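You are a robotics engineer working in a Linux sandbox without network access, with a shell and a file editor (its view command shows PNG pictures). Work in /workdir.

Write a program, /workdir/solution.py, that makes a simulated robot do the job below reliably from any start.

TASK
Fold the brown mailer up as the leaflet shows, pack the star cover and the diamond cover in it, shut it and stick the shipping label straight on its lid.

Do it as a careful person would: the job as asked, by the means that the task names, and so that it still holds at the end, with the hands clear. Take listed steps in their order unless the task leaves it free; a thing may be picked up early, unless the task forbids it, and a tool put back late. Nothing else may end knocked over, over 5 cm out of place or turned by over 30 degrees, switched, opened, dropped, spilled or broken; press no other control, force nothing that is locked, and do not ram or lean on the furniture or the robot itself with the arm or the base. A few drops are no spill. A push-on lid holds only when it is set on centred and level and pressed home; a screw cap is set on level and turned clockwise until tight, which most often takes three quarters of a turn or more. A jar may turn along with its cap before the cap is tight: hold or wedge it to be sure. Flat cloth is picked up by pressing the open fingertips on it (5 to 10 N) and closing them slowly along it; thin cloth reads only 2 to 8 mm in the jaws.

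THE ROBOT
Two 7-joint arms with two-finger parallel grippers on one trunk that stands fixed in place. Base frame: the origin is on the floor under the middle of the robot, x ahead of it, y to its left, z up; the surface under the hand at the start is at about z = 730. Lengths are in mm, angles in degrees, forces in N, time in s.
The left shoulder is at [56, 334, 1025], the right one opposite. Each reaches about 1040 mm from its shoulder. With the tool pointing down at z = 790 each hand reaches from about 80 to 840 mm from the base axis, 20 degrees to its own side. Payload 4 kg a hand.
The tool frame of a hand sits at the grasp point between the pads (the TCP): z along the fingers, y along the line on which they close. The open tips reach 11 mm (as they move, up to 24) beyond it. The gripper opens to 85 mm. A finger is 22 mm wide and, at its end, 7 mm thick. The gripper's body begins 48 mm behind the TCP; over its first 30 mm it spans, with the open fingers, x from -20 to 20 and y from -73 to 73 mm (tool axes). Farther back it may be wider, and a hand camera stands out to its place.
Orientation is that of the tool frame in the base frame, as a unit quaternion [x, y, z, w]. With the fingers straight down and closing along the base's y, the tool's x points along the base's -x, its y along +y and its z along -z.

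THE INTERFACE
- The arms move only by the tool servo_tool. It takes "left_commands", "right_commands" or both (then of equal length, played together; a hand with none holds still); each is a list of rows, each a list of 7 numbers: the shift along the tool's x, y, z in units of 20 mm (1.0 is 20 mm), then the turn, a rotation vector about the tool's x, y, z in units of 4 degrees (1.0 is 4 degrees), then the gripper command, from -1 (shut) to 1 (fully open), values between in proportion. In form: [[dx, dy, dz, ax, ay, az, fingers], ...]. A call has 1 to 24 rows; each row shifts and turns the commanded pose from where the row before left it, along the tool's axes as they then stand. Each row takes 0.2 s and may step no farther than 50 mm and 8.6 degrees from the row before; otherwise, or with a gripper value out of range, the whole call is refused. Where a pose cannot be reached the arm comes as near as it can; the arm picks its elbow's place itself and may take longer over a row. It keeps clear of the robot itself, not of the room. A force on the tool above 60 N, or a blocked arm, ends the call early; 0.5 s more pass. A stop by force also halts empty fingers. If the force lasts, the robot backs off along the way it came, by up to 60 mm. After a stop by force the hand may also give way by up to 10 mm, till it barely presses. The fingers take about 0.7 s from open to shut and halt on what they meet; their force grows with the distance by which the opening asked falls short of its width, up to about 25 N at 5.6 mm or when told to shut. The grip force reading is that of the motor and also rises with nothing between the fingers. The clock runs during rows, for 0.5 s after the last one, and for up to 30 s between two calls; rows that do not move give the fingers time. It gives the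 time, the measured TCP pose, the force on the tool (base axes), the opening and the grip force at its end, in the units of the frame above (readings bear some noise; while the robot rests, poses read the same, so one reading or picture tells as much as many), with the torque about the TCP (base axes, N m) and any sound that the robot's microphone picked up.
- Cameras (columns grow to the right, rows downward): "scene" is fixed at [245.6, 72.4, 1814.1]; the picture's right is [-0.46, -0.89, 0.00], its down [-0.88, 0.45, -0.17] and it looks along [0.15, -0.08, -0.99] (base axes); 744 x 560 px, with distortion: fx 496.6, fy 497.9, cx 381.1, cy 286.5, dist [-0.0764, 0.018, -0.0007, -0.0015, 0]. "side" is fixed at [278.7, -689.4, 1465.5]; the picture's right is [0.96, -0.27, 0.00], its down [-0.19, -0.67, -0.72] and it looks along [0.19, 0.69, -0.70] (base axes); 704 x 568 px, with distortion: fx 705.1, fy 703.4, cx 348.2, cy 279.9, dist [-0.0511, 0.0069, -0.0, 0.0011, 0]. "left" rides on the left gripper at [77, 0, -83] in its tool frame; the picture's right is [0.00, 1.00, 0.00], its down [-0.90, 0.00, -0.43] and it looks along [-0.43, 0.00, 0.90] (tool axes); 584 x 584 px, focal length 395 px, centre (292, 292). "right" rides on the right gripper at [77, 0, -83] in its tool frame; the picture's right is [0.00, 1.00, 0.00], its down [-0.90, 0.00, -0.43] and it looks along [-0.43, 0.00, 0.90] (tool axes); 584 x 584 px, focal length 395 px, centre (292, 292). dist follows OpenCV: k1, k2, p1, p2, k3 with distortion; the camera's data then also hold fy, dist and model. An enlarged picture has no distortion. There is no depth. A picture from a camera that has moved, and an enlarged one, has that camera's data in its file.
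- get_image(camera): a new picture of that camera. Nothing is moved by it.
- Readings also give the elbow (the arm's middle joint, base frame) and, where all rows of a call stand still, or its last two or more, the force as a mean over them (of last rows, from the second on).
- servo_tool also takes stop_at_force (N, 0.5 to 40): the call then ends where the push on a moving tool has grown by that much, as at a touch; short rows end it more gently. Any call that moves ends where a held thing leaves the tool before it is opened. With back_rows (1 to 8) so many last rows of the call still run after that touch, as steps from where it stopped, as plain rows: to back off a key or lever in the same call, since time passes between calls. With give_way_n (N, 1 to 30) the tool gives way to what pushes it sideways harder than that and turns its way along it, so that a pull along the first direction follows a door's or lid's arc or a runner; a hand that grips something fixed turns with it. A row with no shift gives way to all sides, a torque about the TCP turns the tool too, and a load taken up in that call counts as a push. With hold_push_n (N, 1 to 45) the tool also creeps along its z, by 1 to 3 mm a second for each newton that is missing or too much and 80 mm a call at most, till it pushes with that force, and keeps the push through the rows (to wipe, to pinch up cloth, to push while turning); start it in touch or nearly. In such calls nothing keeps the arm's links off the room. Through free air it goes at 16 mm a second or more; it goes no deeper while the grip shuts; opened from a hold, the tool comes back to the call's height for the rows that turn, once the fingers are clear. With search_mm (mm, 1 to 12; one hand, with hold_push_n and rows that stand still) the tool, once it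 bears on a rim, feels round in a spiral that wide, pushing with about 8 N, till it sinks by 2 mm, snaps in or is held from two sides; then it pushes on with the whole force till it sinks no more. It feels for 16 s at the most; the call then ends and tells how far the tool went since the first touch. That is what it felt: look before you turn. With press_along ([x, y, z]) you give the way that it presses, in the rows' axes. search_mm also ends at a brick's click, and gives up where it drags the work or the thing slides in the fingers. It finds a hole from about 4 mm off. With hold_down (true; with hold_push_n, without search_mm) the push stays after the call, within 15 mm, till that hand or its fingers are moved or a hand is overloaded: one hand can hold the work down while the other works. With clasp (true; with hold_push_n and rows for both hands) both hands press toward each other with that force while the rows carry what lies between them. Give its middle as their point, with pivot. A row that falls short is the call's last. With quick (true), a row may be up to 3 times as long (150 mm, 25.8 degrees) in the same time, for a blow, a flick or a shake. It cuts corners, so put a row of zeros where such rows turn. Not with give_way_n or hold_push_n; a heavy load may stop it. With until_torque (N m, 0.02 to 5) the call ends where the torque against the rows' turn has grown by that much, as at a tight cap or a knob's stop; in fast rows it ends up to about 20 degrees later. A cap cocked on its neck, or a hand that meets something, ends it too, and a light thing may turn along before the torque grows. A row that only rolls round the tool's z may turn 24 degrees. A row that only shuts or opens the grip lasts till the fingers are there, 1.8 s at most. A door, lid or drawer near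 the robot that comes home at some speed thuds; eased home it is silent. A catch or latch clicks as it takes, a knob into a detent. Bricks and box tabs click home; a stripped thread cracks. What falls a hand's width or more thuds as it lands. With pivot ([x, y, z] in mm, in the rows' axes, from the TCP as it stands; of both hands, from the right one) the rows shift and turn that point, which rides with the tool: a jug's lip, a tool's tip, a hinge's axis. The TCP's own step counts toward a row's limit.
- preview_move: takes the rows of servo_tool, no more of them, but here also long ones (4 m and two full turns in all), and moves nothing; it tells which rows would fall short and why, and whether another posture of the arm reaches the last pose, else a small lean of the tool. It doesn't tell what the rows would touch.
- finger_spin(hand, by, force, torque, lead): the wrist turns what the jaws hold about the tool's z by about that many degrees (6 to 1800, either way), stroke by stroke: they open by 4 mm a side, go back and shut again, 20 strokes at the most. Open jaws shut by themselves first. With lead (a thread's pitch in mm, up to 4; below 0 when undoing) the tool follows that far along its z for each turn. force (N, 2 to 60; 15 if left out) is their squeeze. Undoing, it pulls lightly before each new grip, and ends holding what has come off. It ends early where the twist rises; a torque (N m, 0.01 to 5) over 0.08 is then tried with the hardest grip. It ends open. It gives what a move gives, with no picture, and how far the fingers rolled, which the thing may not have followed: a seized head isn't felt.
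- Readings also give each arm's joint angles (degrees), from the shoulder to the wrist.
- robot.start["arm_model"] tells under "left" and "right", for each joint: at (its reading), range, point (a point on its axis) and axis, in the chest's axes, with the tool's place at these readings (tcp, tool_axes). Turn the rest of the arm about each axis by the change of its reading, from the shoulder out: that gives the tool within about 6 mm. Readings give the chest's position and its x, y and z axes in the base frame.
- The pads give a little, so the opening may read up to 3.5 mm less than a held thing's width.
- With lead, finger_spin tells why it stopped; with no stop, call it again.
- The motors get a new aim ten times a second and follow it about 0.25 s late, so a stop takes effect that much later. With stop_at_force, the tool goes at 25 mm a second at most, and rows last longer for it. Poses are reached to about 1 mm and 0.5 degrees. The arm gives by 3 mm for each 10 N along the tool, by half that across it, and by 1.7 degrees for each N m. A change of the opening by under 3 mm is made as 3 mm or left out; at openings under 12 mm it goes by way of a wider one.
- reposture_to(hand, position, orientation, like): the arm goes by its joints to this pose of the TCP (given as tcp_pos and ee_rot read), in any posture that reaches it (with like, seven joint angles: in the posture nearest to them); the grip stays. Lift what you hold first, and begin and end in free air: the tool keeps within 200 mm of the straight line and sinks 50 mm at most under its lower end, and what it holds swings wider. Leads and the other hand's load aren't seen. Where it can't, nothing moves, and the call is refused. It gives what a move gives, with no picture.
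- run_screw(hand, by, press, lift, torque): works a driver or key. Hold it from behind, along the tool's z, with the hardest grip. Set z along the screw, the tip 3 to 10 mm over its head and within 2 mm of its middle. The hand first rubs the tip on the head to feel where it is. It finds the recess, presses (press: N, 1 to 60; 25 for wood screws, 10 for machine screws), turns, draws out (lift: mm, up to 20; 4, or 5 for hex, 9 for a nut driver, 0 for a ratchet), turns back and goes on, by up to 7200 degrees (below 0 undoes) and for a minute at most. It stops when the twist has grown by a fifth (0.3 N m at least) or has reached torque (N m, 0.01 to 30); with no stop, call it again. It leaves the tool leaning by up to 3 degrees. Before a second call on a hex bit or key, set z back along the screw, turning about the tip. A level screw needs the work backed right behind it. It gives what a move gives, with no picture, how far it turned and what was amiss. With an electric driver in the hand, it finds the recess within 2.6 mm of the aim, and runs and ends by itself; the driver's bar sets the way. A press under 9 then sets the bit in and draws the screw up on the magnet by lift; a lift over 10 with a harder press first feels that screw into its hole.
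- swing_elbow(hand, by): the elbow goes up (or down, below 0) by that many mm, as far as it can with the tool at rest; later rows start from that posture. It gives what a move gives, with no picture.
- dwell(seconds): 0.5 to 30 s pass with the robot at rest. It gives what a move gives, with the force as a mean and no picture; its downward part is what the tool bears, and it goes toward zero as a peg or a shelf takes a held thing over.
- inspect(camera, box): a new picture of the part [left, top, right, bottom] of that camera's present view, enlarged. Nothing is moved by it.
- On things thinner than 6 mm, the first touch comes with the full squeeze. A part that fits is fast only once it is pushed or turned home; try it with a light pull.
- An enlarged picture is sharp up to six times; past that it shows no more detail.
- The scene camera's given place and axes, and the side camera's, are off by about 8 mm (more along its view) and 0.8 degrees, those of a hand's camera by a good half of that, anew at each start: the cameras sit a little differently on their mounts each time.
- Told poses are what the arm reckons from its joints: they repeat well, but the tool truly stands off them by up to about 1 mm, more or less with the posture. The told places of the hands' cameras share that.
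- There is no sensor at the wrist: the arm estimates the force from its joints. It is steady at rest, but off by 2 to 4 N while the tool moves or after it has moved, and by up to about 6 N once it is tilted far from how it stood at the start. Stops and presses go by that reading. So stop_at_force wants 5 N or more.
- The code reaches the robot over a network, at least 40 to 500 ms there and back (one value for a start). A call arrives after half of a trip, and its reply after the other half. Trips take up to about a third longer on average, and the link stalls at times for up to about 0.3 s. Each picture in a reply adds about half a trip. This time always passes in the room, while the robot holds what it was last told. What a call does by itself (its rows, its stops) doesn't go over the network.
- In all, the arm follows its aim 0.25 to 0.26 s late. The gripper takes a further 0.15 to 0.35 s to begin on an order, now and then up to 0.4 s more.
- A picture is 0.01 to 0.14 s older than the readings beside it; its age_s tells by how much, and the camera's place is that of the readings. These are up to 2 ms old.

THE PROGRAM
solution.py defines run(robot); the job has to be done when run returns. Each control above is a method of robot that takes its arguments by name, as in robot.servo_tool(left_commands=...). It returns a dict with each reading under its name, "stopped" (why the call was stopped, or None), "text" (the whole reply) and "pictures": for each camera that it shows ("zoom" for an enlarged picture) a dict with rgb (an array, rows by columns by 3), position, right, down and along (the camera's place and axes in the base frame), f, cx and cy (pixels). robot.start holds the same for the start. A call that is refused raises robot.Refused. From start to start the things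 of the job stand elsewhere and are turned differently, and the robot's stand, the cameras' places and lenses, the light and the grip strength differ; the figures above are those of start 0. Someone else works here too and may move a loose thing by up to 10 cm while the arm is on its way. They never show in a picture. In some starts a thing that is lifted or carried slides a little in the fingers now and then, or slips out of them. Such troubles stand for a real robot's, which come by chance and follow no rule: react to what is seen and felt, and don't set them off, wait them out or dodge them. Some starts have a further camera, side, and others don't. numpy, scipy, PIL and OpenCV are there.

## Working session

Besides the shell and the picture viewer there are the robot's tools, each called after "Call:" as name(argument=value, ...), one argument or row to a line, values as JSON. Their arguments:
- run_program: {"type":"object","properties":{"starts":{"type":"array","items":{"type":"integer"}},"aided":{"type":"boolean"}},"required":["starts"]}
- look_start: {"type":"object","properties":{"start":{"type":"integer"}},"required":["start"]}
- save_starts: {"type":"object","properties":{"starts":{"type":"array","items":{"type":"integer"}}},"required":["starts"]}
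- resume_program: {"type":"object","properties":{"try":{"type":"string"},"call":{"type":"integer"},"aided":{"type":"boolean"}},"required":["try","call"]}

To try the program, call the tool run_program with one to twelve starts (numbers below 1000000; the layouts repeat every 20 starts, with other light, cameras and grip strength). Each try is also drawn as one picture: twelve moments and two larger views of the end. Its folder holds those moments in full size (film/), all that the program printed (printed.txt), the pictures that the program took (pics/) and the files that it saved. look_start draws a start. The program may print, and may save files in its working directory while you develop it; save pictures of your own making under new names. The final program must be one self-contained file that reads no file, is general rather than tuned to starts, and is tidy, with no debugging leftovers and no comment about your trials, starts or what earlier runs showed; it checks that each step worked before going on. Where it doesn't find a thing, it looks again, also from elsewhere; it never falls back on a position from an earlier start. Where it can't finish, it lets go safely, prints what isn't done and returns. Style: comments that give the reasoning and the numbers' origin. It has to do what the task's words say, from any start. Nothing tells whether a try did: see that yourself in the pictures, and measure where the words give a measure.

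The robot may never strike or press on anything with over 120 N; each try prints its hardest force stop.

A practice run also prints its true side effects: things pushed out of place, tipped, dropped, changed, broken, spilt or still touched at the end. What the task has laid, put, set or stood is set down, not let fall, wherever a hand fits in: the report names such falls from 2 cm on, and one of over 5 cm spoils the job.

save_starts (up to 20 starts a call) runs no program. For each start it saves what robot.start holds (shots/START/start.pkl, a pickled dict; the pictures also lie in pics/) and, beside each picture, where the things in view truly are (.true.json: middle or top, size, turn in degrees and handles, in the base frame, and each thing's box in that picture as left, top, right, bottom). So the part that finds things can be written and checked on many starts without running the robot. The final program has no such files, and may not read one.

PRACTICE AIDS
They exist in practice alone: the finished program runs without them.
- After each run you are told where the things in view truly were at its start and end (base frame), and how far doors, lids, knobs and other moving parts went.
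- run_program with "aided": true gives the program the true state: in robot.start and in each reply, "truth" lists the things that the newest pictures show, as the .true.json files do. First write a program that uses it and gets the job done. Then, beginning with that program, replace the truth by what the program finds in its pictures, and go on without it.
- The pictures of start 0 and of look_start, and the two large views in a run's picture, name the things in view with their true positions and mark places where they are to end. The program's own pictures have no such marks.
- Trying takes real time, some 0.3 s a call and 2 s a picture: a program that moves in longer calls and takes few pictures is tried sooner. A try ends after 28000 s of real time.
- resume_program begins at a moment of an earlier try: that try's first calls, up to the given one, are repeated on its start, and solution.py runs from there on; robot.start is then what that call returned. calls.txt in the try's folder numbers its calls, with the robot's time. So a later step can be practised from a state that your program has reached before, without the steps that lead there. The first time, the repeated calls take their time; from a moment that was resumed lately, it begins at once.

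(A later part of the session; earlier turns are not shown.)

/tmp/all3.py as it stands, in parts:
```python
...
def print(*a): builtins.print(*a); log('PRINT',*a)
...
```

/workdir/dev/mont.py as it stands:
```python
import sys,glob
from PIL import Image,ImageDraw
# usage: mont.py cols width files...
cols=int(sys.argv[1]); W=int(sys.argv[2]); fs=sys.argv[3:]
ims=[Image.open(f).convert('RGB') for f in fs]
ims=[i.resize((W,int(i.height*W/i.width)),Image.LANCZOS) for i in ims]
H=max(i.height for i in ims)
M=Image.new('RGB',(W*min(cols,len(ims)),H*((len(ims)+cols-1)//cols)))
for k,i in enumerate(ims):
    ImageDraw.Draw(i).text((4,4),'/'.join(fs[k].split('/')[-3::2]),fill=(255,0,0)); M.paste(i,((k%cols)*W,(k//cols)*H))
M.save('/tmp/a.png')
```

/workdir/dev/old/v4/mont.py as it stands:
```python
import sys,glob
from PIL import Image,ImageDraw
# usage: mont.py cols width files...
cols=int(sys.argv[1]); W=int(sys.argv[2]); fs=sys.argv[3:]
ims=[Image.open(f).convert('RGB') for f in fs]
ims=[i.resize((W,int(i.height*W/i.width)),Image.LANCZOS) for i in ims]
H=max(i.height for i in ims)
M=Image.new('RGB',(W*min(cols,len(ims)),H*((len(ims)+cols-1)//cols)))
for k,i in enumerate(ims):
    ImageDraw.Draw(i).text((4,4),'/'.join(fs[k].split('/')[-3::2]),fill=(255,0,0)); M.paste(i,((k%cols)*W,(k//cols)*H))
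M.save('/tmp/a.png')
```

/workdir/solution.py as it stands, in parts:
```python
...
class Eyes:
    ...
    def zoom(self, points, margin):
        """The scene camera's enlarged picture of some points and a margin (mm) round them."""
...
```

```bash
cd /workdir; cmp solution.py dev/old/v7/solution.py && echo same; python3 dev/mont.py 4 380 $(for d in runs/061_*; do [ -d $d ] && ls $d/pics/*zoom.png | tail -1; done); for s in 855 938; do echo == $s; cat runs/061_start$s/printed.txt; ls runs/061_start$s/pics | tr '\n' ' '; echo; done
```

```text
same
== 855
Trying to pack the second cover: the cover does not lie in the mailer
The mailer is folded, packed, shut and labelled.
000_left.json 000_left.png 000_right.json 000_right.png 000_scene.json 000_scene.png 000_side.json 000_side.png 003_scene.json 003_scene.png 005_left.json 005_left.png 006_right.json 006_right.png 010_left.json 010_left.png 011_right.json 011_right.png 014_left.json 014_left.png 015_right.json 015_right.png 017_zoom.json 017_zoom.png 018_left.json 018_left.png 019_right.json 019_right.png 021_zoom.json 021_zoom.png 022_left.json 022_left.png 023_right.json 023_right.png 028_zoom.json 028_zoom.png 029_left.json 029_left.png 030_right.json 030_right.png 033_zoom.json 033_zoom.png 034_left.json 034_left.png 035_right.json 035_right.png 058_zoom.json 058_zoom.png 059_left.json 059_left.png 060_right.json 060_right.png 068_zoom.json 068_zoom.png 069_left.json 069_left.png 070_right.json 070_right.png 073_zoom.json 073_zoom.png 074_left.json 074_left.png 075_right.json 075_right.png 082_zoom.json 082_zoom.png 083_left.json 083_left.png 084_right.json 084_right.png 087_zoom.json 087_zoom.png 088_left.json 088_left.png 089_right.json 089_right.png 103_zoom.json 103_zoom.png 104_left.json 104_left.png 105_right.json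 105_right.png 108_zoom.json 108_zoom.png 109_left.json 109_left.png 110_right.json 110_right.png 124_zoom.json 124_zoom.png 125_left.json 125_left.png 126_right.json 126_right.png 128_zoom.json 128_zoom.png 129_left.json 129_left.png 130_right.json 130_right.png 150_zoom.json 150_zoom.png 151_left.json 151_left.png 152_right.json 152_right.png 155_zoom.json 155_zoom.png 156_left.json 156_left.png 157_right.json 157_right.png 175_zoom.json 175_zoom.png 176_left.json 176_left.png 177_right.json 177_right.png 179_zoom.json 179_zoom.png 180_left.json 180_left.png 181_right.json 181_right.png 203_zoom.json 203_zoom.png 204_left.json 204_left.png 205_right.json 205_right.png 207_zoom.json 207_zoom.png 208_left.json 208_left.png 209_right.json 209_right.png 231_zoom.json 231_zoom.png 232_left.json 232_left.png 233_right.json 233_right.png 235_zoom.json 235_zoom.png 236_left.json 236_left.png 237_right.json 237_right.png 251_zoom.json 251_zoom.png 252_left.json 252_left.png 253_right.json 253_right.png 256_left.json 256_left.png 258_left.json 258_left.png 260_left.json 260_left.png 266_zoom.json 266_zoom.png 267_left.json 267_left.png 268_right.json 268_right.png 269_left.json 269_left.png 279_zoom.json 279_zoom.png 280_left.json 280_left.png 281_right.json 281_right.png 283_left.json 283_left.png 285_left.json 285_left.png 287_left.json 287_left.png 295_zoom.json 295_zoom.png 296_left.json 296_left.png 297_right.json 297_right.png 300_left.json 300_left.png 302_left.json 302_left.png 311_zoom.json 311_zoom.png 312_left.json 312_left.png 313_right.json 313_right.png 315_left.json 315_left.png 317_left.json 317_left.png 319_left.json 319_left.png 325_zoom.json 325_zoom.png 326_left.json 326_left.png 327_right.json 327_right.png 328_left.json 328_left.png 338_zoom.json 338_zoom.png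 339_left.json 339_left.png 340_right.json 340_right.png 342_zoom.json 342_zoom.png 343_left.json 343_left.png 344_right.json 344_right.png 357_zoom.json 357_zoom.png 358_left.json 358_left.png 359_right.json 359_right.png 360_zoom.json 360_zoom.png 362_right.json 362_right.png 365_zoom.json 365_zoom.png 371_zoom.json 371_zoom.png 372_left.json 372_left.png 373_right.json 373_right.png 387_zoom.json 387_zoom.png 388_left.json 388_left.png 389_right.json 389_right.png 390_zoom.json 390_zoom.png 392_zoom.json 392_zoom.png 393_left.json 393_left.png 394_right.json 394_right.png 
== 938
Trying to pack the second cover: the cover does not lie in the mailer
The mailer is folded, packed, shut and labelled.
000_left.json 000_left.png 000_right.json 000_right.png 000_scene.json 000_scene.png 000_side.json 000_side.png 003_scene.json 003_scene.png 005_left.json 005_left.png 006_right.json 006_right.png 010_left.json 010_left.png 011_right.json 011_right.png 014_left.json 014_left.png 015_right.json 015_right.png 017_zoom.json 017_zoom.png 018_left.json 018_left.png 019_right.json 019_right.png 021_zoom.json 021_zoom.png 023_left.json 023_left.png 024_right.json 024_right.png 029_zoom.json 029_zoom.png 030_left.json 030_left.png 032_right.json 032_right.png 034_zoom.json 034_zoom.png 036_left.json 036_left.png 037_right.json 037_right.png 060_zoom.json 060_zoom.png 061_left.json 061_left.png 062_right.json 062_right.png 070_zoom.json 070_zoom.png 071_left.json 071_left.png 072_right.json 072_right.png 075_zoom.json 075_zoom.png 076_left.json 076_left.png 077_right.json 077_right.png 084_zoom.json 084_zoom.png 085_left.json 085_left.png 086_right.json 086_right.png 089_zoom.json 089_zoom.png 090_left.json 090_left.png 091_right.json 091_right.png 105_zoom.json 105_zoom.png 106_left.json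 106_left.png 107_right.json 107_right.png 110_zoom.json 110_zoom.png 111_left.json 111_left.png 112_right.json 112_right.png 126_zoom.json 126_zoom.png 127_left.json 127_left.png 128_right.json 128_right.png 130_zoom.json 130_zoom.png 131_left.json 131_left.png 132_right.json 132_right.png 152_zoom.json 152_zoom.png 153_left.json 153_left.png 154_right.json 154_right.png 157_zoom.json 157_zoom.png 158_left.json 158_left.png 159_right.json 159_right.png 178_zoom.json 178_zoom.png 179_left.json 179_left.png 180_right.json 180_right.png 182_zoom.json 182_zoom.png 183_left.json 183_left.png 184_right.json 184_right.png 206_zoom.json 206_zoom.png 207_left.json 207_left.png 208_right.json 208_right.png 210_zoom.json 210_zoom.png 211_left.json 211_left.png 212_right.json 212_right.png 234_zoom.json 234_zoom.png 235_left.json 235_left.png 236_right.json 236_right.png 238_zoom.json 238_zoom.png 239_left.json 239_left.png 240_right.json 240_right.png 254_zoom.json 254_zoom.png 255_left.json 255_left.png 256_right.json 256_right.png 259_left.json 259_left.png 261_left.json 261_left.png 263_left.json 263_left.png 269_zoom.json 269_zoom.png 270_left.json 270_left.png 271_right.json 271_right.png 272_left.json 272_left.png 282_zoom.json 282_zoom.png 283_left.json 283_left.png 284_right.json 284_right.png 286_left.json 286_left.png 288_left.json 288_left.png 290_left.json 290_left.png 298_zoom.json 298_zoom.png 299_left.json 299_left.png 300_right.json 300_right.png 303_left.json 303_left.png 305_left.json 305_left.png 314_zoom.json 314_zoom.png 315_left.json 315_left.png 316_right.json 316_right.png 318_left.json 318_left.png 320_left.json 320_left.png 322_left.json 322_left.png 328_zoom.json 328_zoom.png 329_left.json 329_left.png 330_right.json 330_right.png 331_left.json 331_left.png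 341_zoom.json 341_zoom.png 342_left.json 342_left.png 343_right.json 343_right.png 345_zoom.json 345_zoom.png 346_left.json 346_left.png 347_right.json 347_right.png 360_zoom.json 360_zoom.png 361_left.json 361_left.png 362_right.json 362_right.png 363_zoom.json 363_zoom.png 365_right.json 365_right.png 369_zoom.json 369_zoom.png 374_zoom.json 374_zoom.png 375_left.json 375_left.png 376_right.json 376_right.png 390_zoom.json 390_zoom.png 391_left.json 391_left.png 392_right.json 392_right.png 393_zoom.json 393_zoom.png 395_zoom.json 395_zoom.png 396_left.json 396_left.png 397_right.json 397_right.png 
```

View /tmp/a.png

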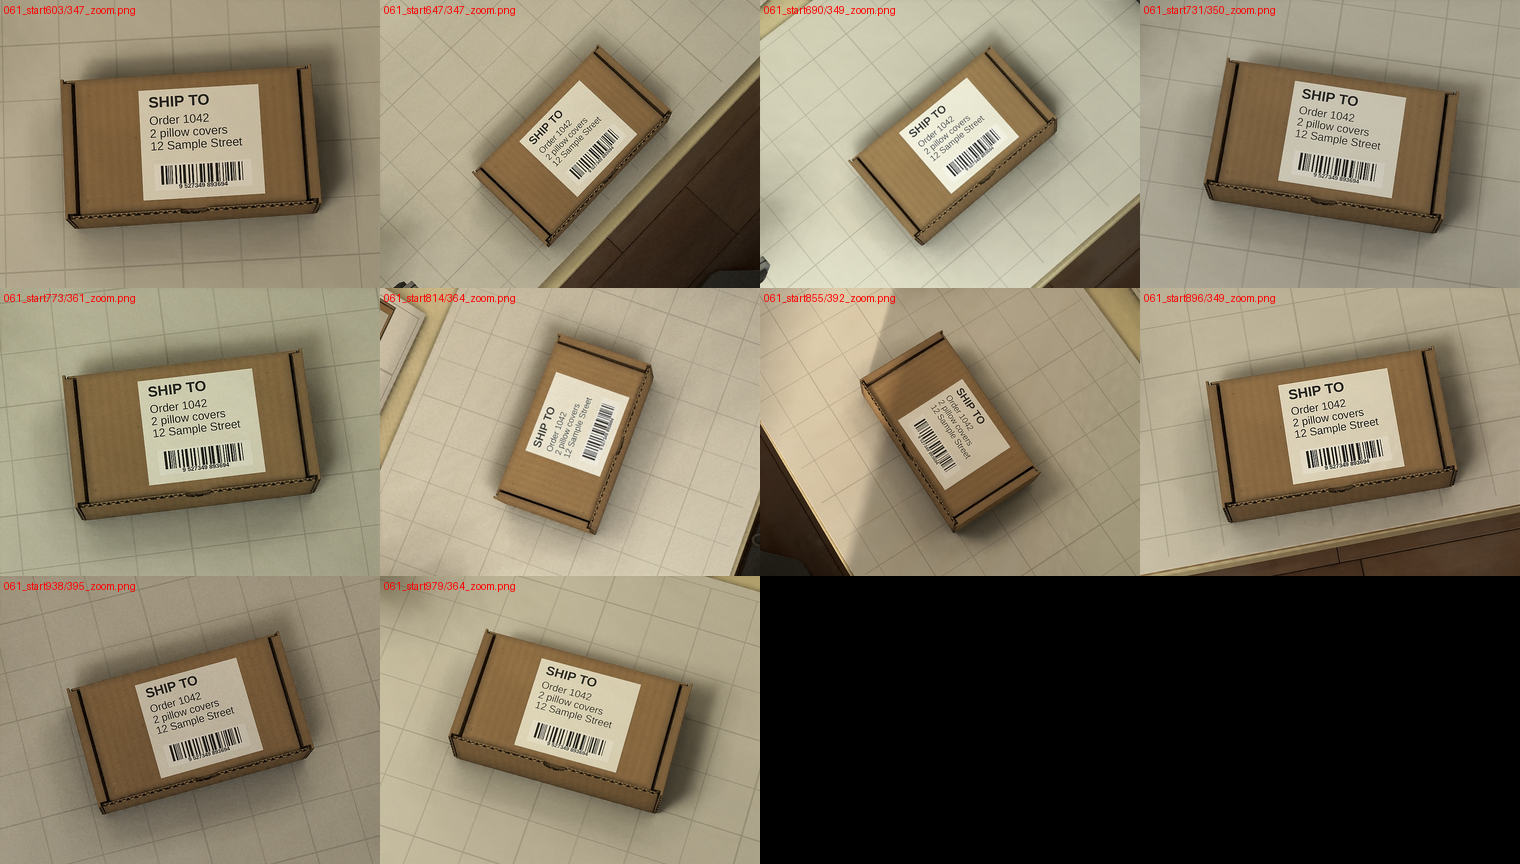

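```bash
cd /workdir; A=runs/061_start855/pics; B=runs/061_start938/pics; python3 dev/mont.py 5 320 $A/279_zoom.png $A/285_left.png $A/287_left.png $A/295_zoom.png $A/296_left.png $A/300_left.png $A/302_left.png $A/311_zoom.png $A/317_left.png $A/338_zoom.png $B/282_zoom.png $B/288_left.png $B/290_left.png $B/298_zoom.png $B/299_left.png $B/303_left.png $B/305_left.png $B/314_zoom.png $B/320_left.png $B/341_zoom.png; sed -n 283,330p runs/061_start855/calls.txt | cut -c1-220; grep -n "def pack" -A75 solution.py | head -190
```

```text
283 512.8 s servo_tool
284 514.0 s servo_tool
285 514.1 s inspect
286 514.4 s get_image
287 514.6 s get_image
288 514.9 s get_image
289 517.9 s servo_tool
290 519.6 s servo_tool
291 520.8 s servo_tool
292 522.8 s servo_tool
293 525.6 s servo_tool
294 527.6 s servo_tool
295 531.1 s servo_tool
296 533.5 s servo_tool
297 533.6 s inspect
298 533.8 s get_image
299 534.0 s get_image
300 536.8 s servo_tool
301 536.9 s inspect
302 537.1 s get_image
303 537.3 s get_image
304 542.5 s servo_tool
305 546.8 s servo_tool
306 549.3 s servo_tool
307 551.9 s servo_tool
308 552.7 s servo_tool
309 555.1 s servo_tool
310 558.4 s servo_tool
311 564.0 s dwell
312 565.2 s servo_tool
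313 567.4 s servo_tool
314 570.0 s servo_tool
315 570.1 s inspect
316 570.4 s get_image
317 570.5 s get_image
318 571.0 s inspect
319 574.9 s servo_tool
320 575.0 s get_image
321 581.4 s reposture_to
322 583.2 s servo_tool
323 583.3 s inspect
324 586.4 s servo_tool
325 589.2 s servo_tool
326 592.0 s servo_tool
327 595.5 s servo_tool
328 595.6 s inspect
329 595.8 s get_image
330 596.0 s get_image
1468:def pack_cover(bench):
1469-    """The left hand packs a cover, takes it again if it falls on a wall, and feels that it lies inside."""
1470-    bring_to(bench, LID_X)
1471-    cover = take_cover(bench)
1472-    for _ in range(4):
1473-        cover = None if carry_cover(bench, cover) else take_fallen_cover(bench)
1474-        if cover is None:
1475-            break
1476-    if cover or not feel_pile(bench, bench.covers_packed + 1):
1477-        raise Trouble("the cover does not lie in the mailer")
1478-    bench.covers_packed += 1
1479-
1480-
1481-# ---------------------------------------------------------------- the label
1482-
1483-def label_pinch(place, slope, shift, grip=SHUT, step=SLOW, out=0.0):
1484-    """The right hand holds the label's near right corner from the side, that end raised by `slope`."""
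1485-    tilt = turn((-1, 0, 0), slope)
1486-    axes = place.tool(tilt @ [-cos(20), sin(20), 0], tilt @ [0, 1, 0])
1487-    # The label sticks out of the feeder by 24 mm, which just leaves room for a finger's 22 mm.
1488-    spot = np.array([LABEL_U - 17, 9 - LABEL_V, 0]) + shift
1489-    return moved(tips_at(place.point(*spot), axes, SHUT, step), -out * axes[:, 2], grip=grip)
1490-
1491-
1492-def find_label(bench):
1493-    """The white label on its dark feeder, seen by the right hand from above."""
1494-    level = bench.board.shifted(0, 0, FEEDER_HEIGHT)
1495-    for u, v, w in ((330, -40, 150), (260, -20, 220), (380, -90, 220)):
1496-        bench.hands.move(right=[tips_at(level.point(u, v, w), level.tool((0, sin(10), -cos(10)), (0, -1, 0)), OPEN)])
1497-        view = bench.eyes.look("right")
1498-        guess = search(view, view.bright(), lambda place: [place.put(LABEL)],
1499-                       plan_grid(level.point(300, -50, 0), 200, 200), level.yaw + np.arange(-45, 46, 5), rim=3)[0]
1500-        label = fit_flat(LABEL, guess, [(view, view.bright())])
1501-        if label:
1502-            return label
1503-    raise Trouble("the label is not to be seen")
1504-
1505-
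1506-def check_label_held(hands):
1507-    """The label reads 0.3 mm in the jaws."""
1508-    if hands.width("right") < 0.15:
1509-        raise Trouble("the label is not in the fingers")
1510-
1511-
1512-def peel_label(bench):
1513-    """Take the label by the corner that sticks out of the feeder; only from a corner does it peel."""
1514-    hands, label = bench.hands, find_label(bench)
1515-    # Pointing sideways with its camera away from the robot, the hand needs the elbow far out.
1516-    hands.reposture("right", label_pinch(label, 0, (0, 0, 140), out=70), (-55, 78, -5, 88, -47, 92, 75))
1517-    hands.move(right=[label_pinch(label, 0, (0, 0, 100), 24, FAST, 50), label_pinch(label, 0, (0, 0, 3), 24, 25, 45)])
1518-    view = bench.eyes.zoom(label.put(LABEL), 50)
1519-    again = fit_flat(LABEL, label, [(view, view.bright())])
1520-    if again is None or again.gap(label) > 12:
1521-        raise Trouble("the label is not where it was seen")
1522-    hands.move(right=[label_pinch(label, 0, (0, 0, w), grip)
1523-                      for grip, w in ((24, 3), (18, 2), (13, 1), *[(SHUT, 1)] * 4)])
1524-    before = hands.force("right")
1525-    hands.move(right=[label_pinch(label, w, (0, 0, w)) for w in (*range(2, 11), 10, 10)])
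1526-    # Peeling takes up to 10 N and is over by now; from 14 N on, the feeder would tip.
1527-    if np.linalg.norm(hands.force("right") - before) > 9:
1528-        hands.move(right=[label_pinch(label, 0, (0, 0, 1), step=CREEP)])
1529-        raise Trouble("the label does not come off its feeder")
1530-    hands.move(right=[label_pinch(label, slope, (0, v, w), step=step)
1531-                      for slope, v, w, step in ((12, 1, 12, 6), (15, 2, 22, 6), (15, 3, 40, 6), (15, 0, 80, SLOW))])
1532-    check_label_held(hands)
1533-
1534-
1535-def label_spot(box):
1536-    """A little right of the lid's middle, so that the hand that brings the label stays clear of the lid."""
1537-    return box.shifted(8, 1, WALL + CARD)
1538-
1539-
1540-def dab(spot, u, v, w, step=SLOW):
1541-    return tips_at(spot.point(u, v, w), leaning(spot, "left", 20, UP), SHUT, step)
1542-
1543-
```

View /tmp/a.png

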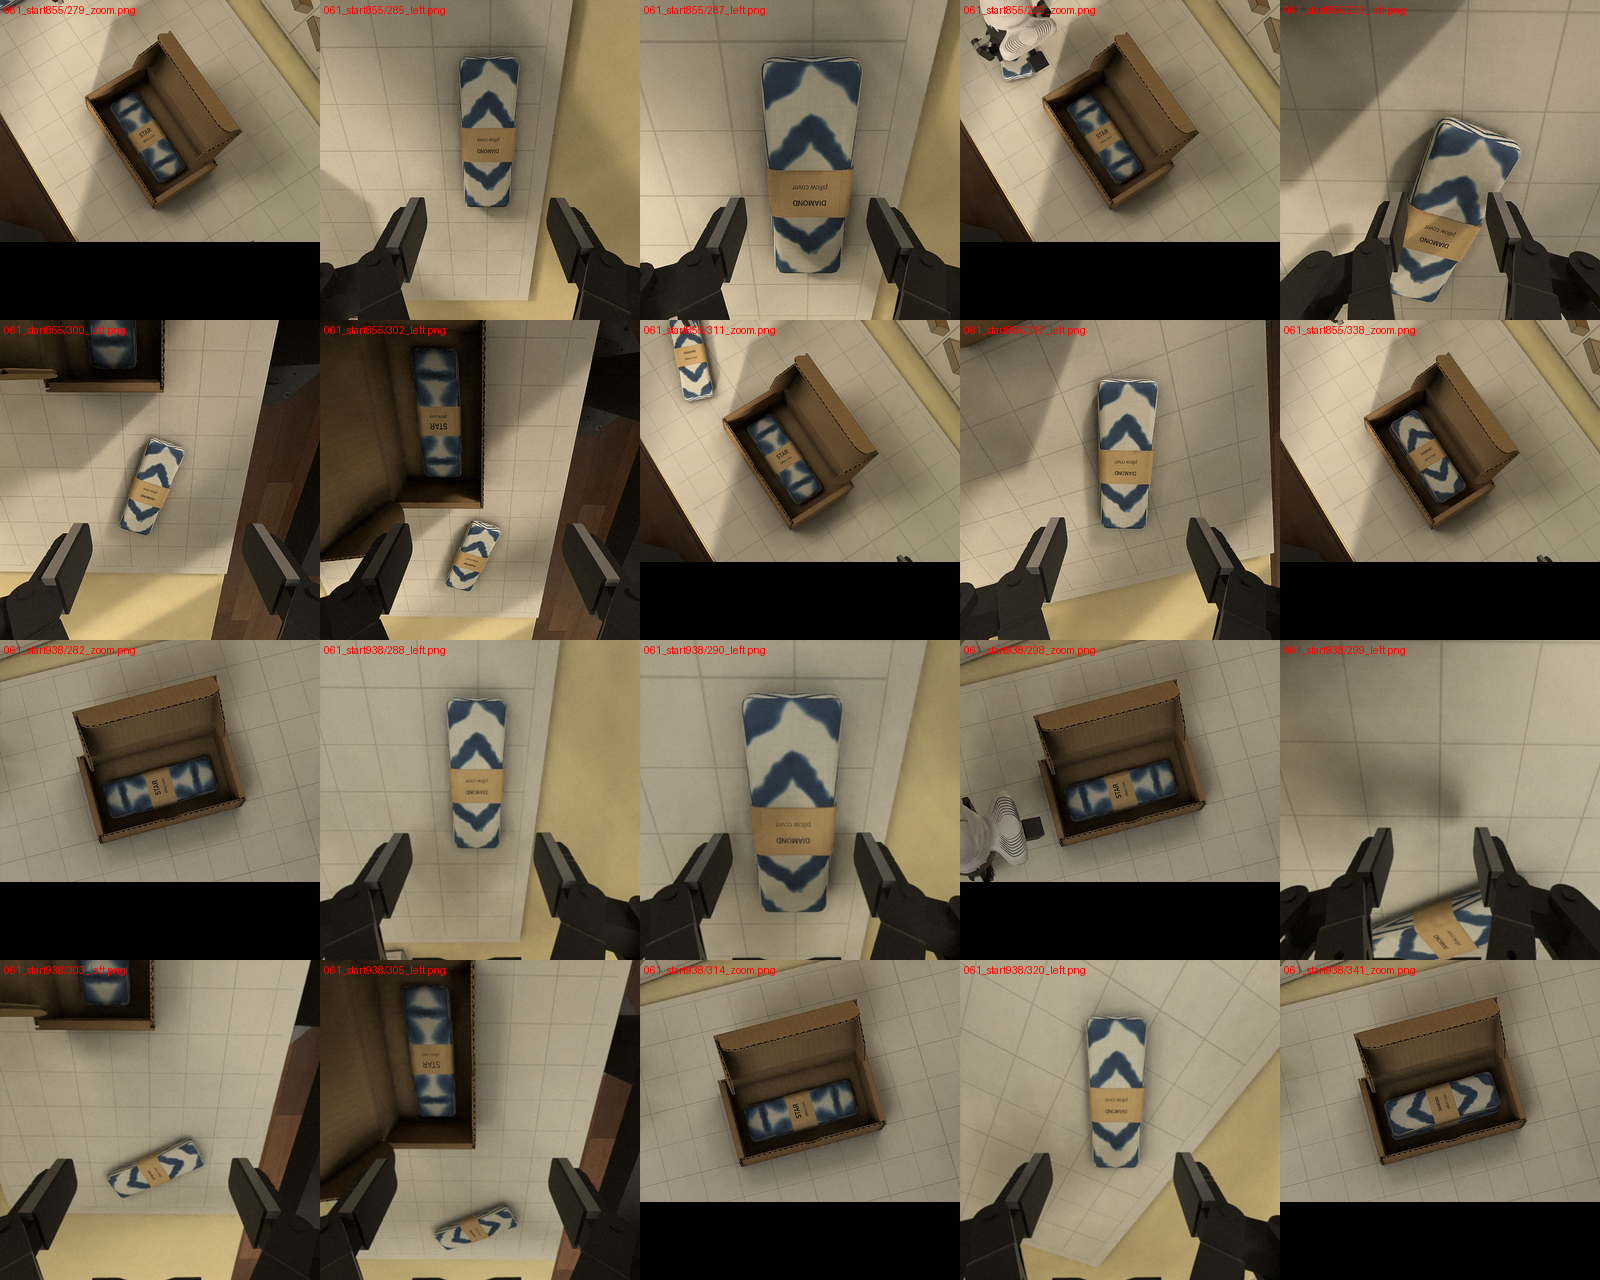

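```bash
cd /workdir; python3 - <<'E'
import glob,os,re
for d in sorted(glob.glob('runs/06[01]_start*')):
    if not os.path.isdir(d): continue
    p=sorted((int(os.path.basename(f)[:3]),os.path.basename(f)[4:-4]) for f in glob.glob(d+'/pics/*.png'))
    s=''.join({'zoom':'z','left':'l','right':'r','scene':'s','side':'d'}[c] for n,c in p if n>0)
    s=s.replace('zlr','.')
    print(d[5:], p[-1][0], s, '|', open(d+'/printed.txt').read().strip().replace('\n',' / ')[:90])
E
```

```text
060_start100 370 slrlrlr.......................lll.l.lll.l...zrz..z. | The mailer is folded, packed, shut and labelled.
060_start142 366 slrlrlr......................lll.l.lll.l...zrz..z. | The mailer is folded, packed, shut and labelled.
060_start204 362 slrlrlr....................lll.l.lll.l...zrz..z. | The mailer is folded, packed, shut and labelled.
060_start265 385 slrlrlr.......................llllll.l.lll.l...zrz..z. | The mailer is folded, packed, shut and labelled.
060_start306 348 slrlrlr....................lll.l.lll.l...zrz..z. | The mailer is folded, packed, shut and labelled.
060_start348 366 slrlrlr......................lll.l.lll.l...zrz..z. | The mailer is folded, packed, shut and labelled.
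060_start409 382 slrlrlr....................lll.ll.lll.l.lll.l...zrz..z. | Trying to pack the first cover: the cover does not lie in the mailer / The mailer is folde
060_start452 362 slrlrlr......................lll.l.lll.l...zrz..z. | The mailer is folded, packed, shut and labelled.
060_start517 364 slrlrlr......................lll.l.lll.l...zrz..z. | The mailer is folded, packed, shut and labelled.
060_start561 350 slrlrlr....................lll.l.lll.l...zrz..z. | The mailer is folded, packed, shut and labelled.
061_start603 349 slrlrlr....................lll.l.lll.l...zrz..z. | The mailer is folded, packed, shut and labelled.
061_start647 349 slrlrlr....................lll.l.lll.l...zrz..z. | The mailer is folded, packed, shut and labelled.
061_start690 351 slrlrlr....................lll.l.lll.l...zrz..z. | The mailer is folded, packed, shut and labelled.
061_start731 352 slrlrlr....................lll.l.lll.l...zrz..z. | The mailer is folded, packed, shut and labelled.
061_start773 363 slrlrlr......................lll.l.lll.l...zrz..z. | The mailer is folded, packed, shut and labelled.
061_start814 366 slrlrlr......................lll.l.lll.l...zrz..z. | The mailer is folded, packed, shut and labelled.
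061_start855 394 slrlrlr......................lll.l.lll.ll.lll.l...zrz..z. | Trying to pack the second cover: the cover does not lie in the mailer / The mailer is fold
061_start896 351 slrlrlr....................lll.l.lll.l...zrz..z. | The mailer is folded, packed, shut and labelled.
061_start938 397 slrlrlr......................lll.l.lll.ll.lll.l...zrz..z. | Trying to pack the second cover: the cover does not lie in the mailer / The mailer is fold
061_start979 366 slrlrlr......................lll.l.lll.l...zrz..z. | The mailer is folded, packed, shut and labelled.
```

```bash
cd /workdir; python3 - <<'E' > /tmp/l.txt
import glob,os
d='runs/060_start265'
p=sorted(glob.glob(d+'/pics/*.png'))
for i in range(len(p)-6):
    if all(q.endswith('_left.png') for q in p[i:i+6]):
        print(' '.join(p[i:i+6])); break
z=sorted(glob.glob('runs/060_start100/pics/*zoom.png'))[:23]
print(' '.join(z))
E
python3 dev/mont.py 6 260 $(cat /tmp/l.txt); grep -n "def take_cover" -A32 solution.py; grep -n "def bring_to" -A28 solution.py
```

```text
1375:def take_cover(bench):
1376-    """Look over the board for the next cover, look again on the way down, and grip its middle."""
1377-    hands = bench.hands
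1378-    # From 250 mm up, these views overlap to cover the board's left half.
1379-    for u, v in ((-320, -70), (-280, -100), (-220, -20), (-80, -140)) * 2:
1380-        hands.move(left=[cover_grip(bench.board.shifted(u, v), 250, SHUT)])
1381-        cover, *others = loose_covers(bench) or [None]
1382-        for height in (110, 26):
1383-            if cover:
1384-                hands.move(left=[cover_grip(cover, height, ASTRIDE_COVER)])
1385-                cover = next((seen for seen in loose_covers(bench, cover.yaw) if seen.gap(cover) < 20), None)
1386-        along = room_for_fingers(cover, others[0]) if cover and others else 0
1387-        if cover and grip_cover(hands, cover.shifted(0, along)):
1388-            if not along:
1389-                return cover
1390-            # Drawn aside by its free end, it can be taken properly next time.
1391-            aside = cover.shifted(-30 * np.sign(cover.local(others[0].origin)[0]), along)
1392-            hands.move(left=[cover_grip(aside, 0, ON_COVER, 6)])
1393-        hands.grip("left", ASTRIDE_COVER)
1394-        hands.move(left=[moved(hands.told["left"], 60 * UP, 25)])
1395-    raise Trouble("no cover is to be had on the board")
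1396-
1397-
1398-def lengthwise(box, u=0.0, v=0.0, w=0.0):
1399-    """The place of a cover that lies along the mailer."""
1400-    return Place(box.point(u, v, w), box.yaw + 90)
1401-
1402-
1403-def over(box, u, v, w, grip=ON_COVER, step=FAST):
1404-    """The left hand's pose that holds a cover along the mailer, its underside at the height w."""
1405-    return cover_grip(lengthwise(box, u, v), w, grip, step)
1406-
1407-
1051:def bring_to(bench, x, slack=20):
1052-    """Pull the mailer to its place for the next step, if it lies more than `slack` off."""
1053-    if bench.box.gap(bench.on_board(x)) > slack:
1054-        with held_at(bench, "right", x, lean=15):
1055-            pass
1056-        bench.stand_back()
1057-
1058-
1059-# ---------------------------------------------------------------- ears and sides
1060-
1061-def fold_ears(bench, hand):
1062-    """Leaflet, picture 3. Each ear is swept round its crease, then pinched to 160 degrees against its wall."""
1063-    bring_to(bench, SIDES_X)
1064-    hands, holder = bench.hands, OTHER[hand]
1065-    box = bench.approach(**{holder: lambda box: floor_pin(box, holder, 110, FAST)})
1066-    hands.move(**{holder: [floor_pin(box, holder, 20, FAST), floor_pin(box, holder, -10)]})
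1067-    for end in (BACK, FRONT):
1068-        def at(u, v, w, grip=SHUT, step=SLOW, lean=45):
1069-            return tips_at(box.point(SIDE[hand] * u, end * v, w), leaning(box, hand, lean, UP), grip, step)
1070-
1071-        # Shut fingers push the ear inward from outside. They open with one finger staying on
1072-        # the ear and the other going behind the wall, and slide along the wall to the ear's middle.
1073-        hands.move(**{hand: [at(172, 105, 95, step=FAST), at(155, 105, 40, step=FAST),
1074-                             at(142, 95, 24), at(140, 62, 24), at(132, 42, 24),
1075-                             *(at(120, 33 + grip / 2, 22, grip) for grip in (0, 14, 24, 34, 44, 44)),
1076-                             at(72, 53, 20, 44, lean=55)]})
1077-        hands.move(**{hand: [at(72, 53, 20, 16, lean=55)] * 10})
1078-        hands.move(**{hand: [*(at(72, 60.5 - grip / 2, 20, grip, lean=55) for grip in (20, 25, 30, 35, 40)),
1079-                             at(112, 40, 44, 40, lean=55), at(175, 40, 90, 40, FAST)]})
```

View /tmp/a.png

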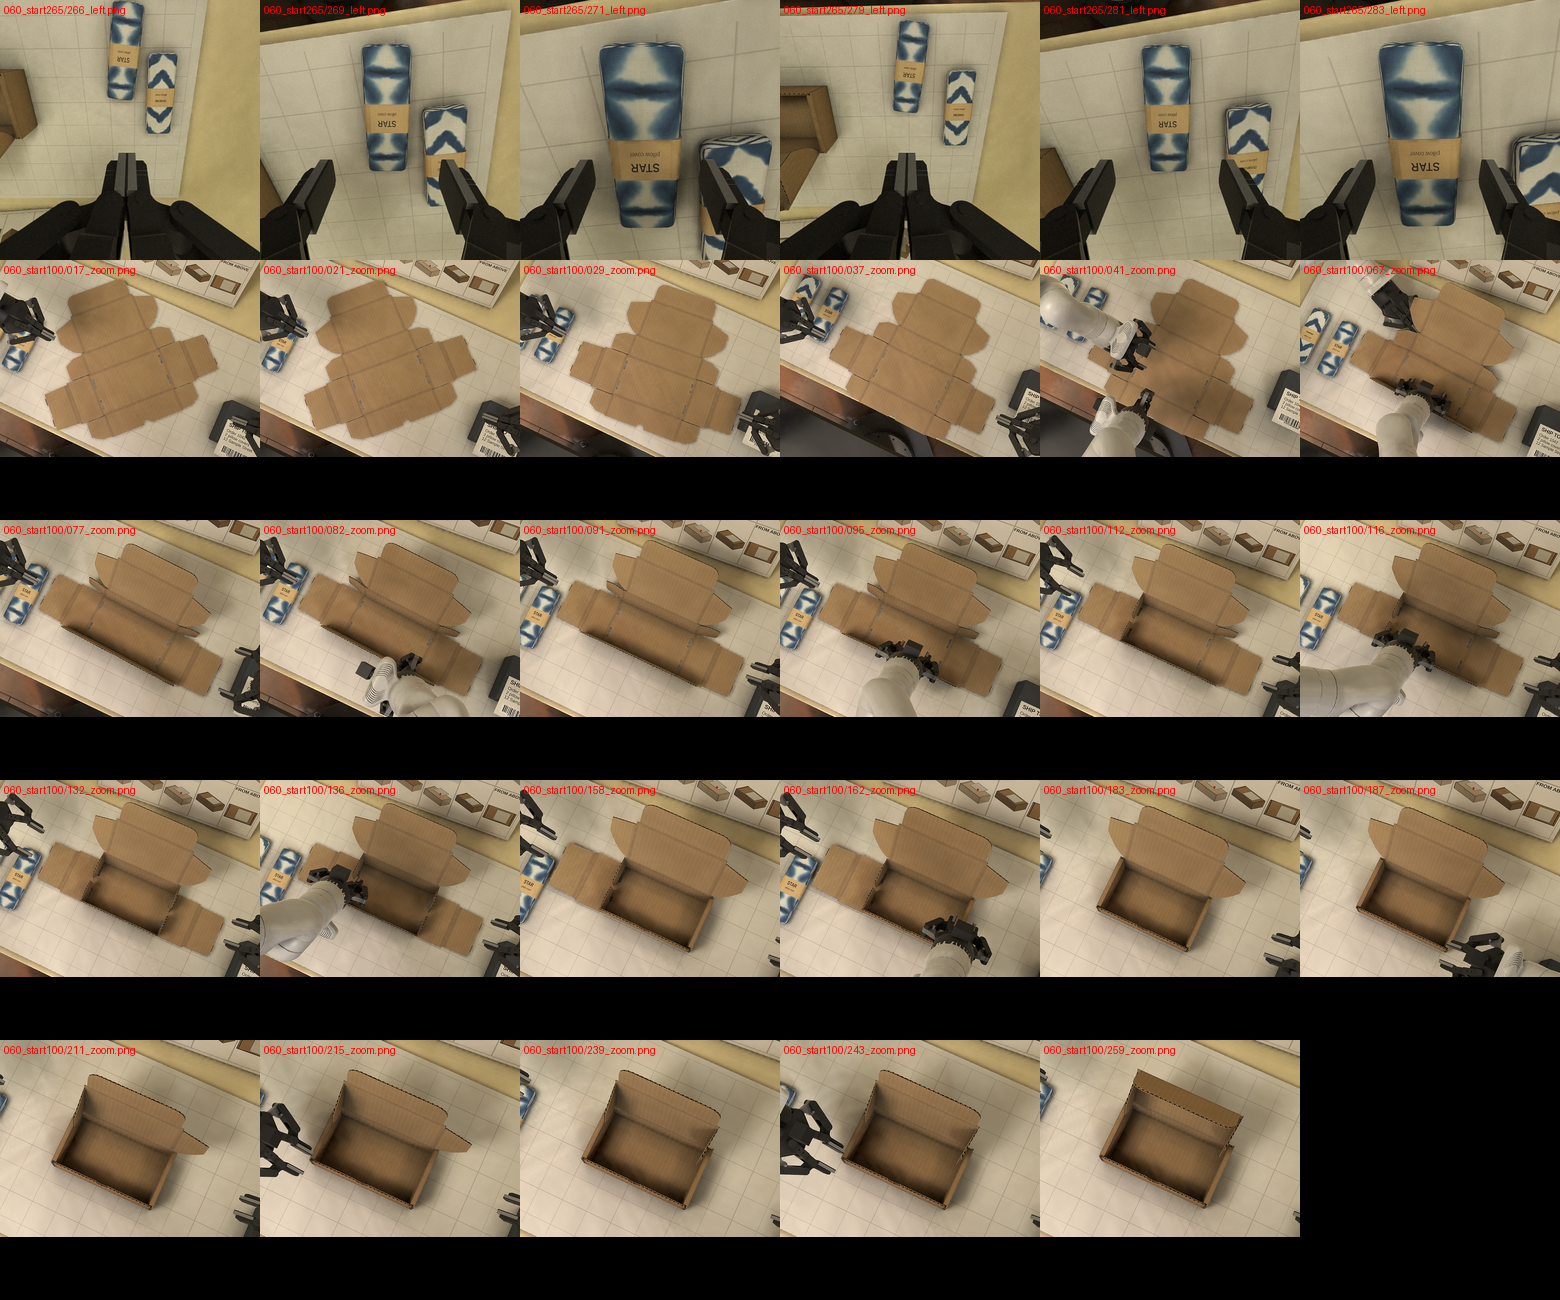

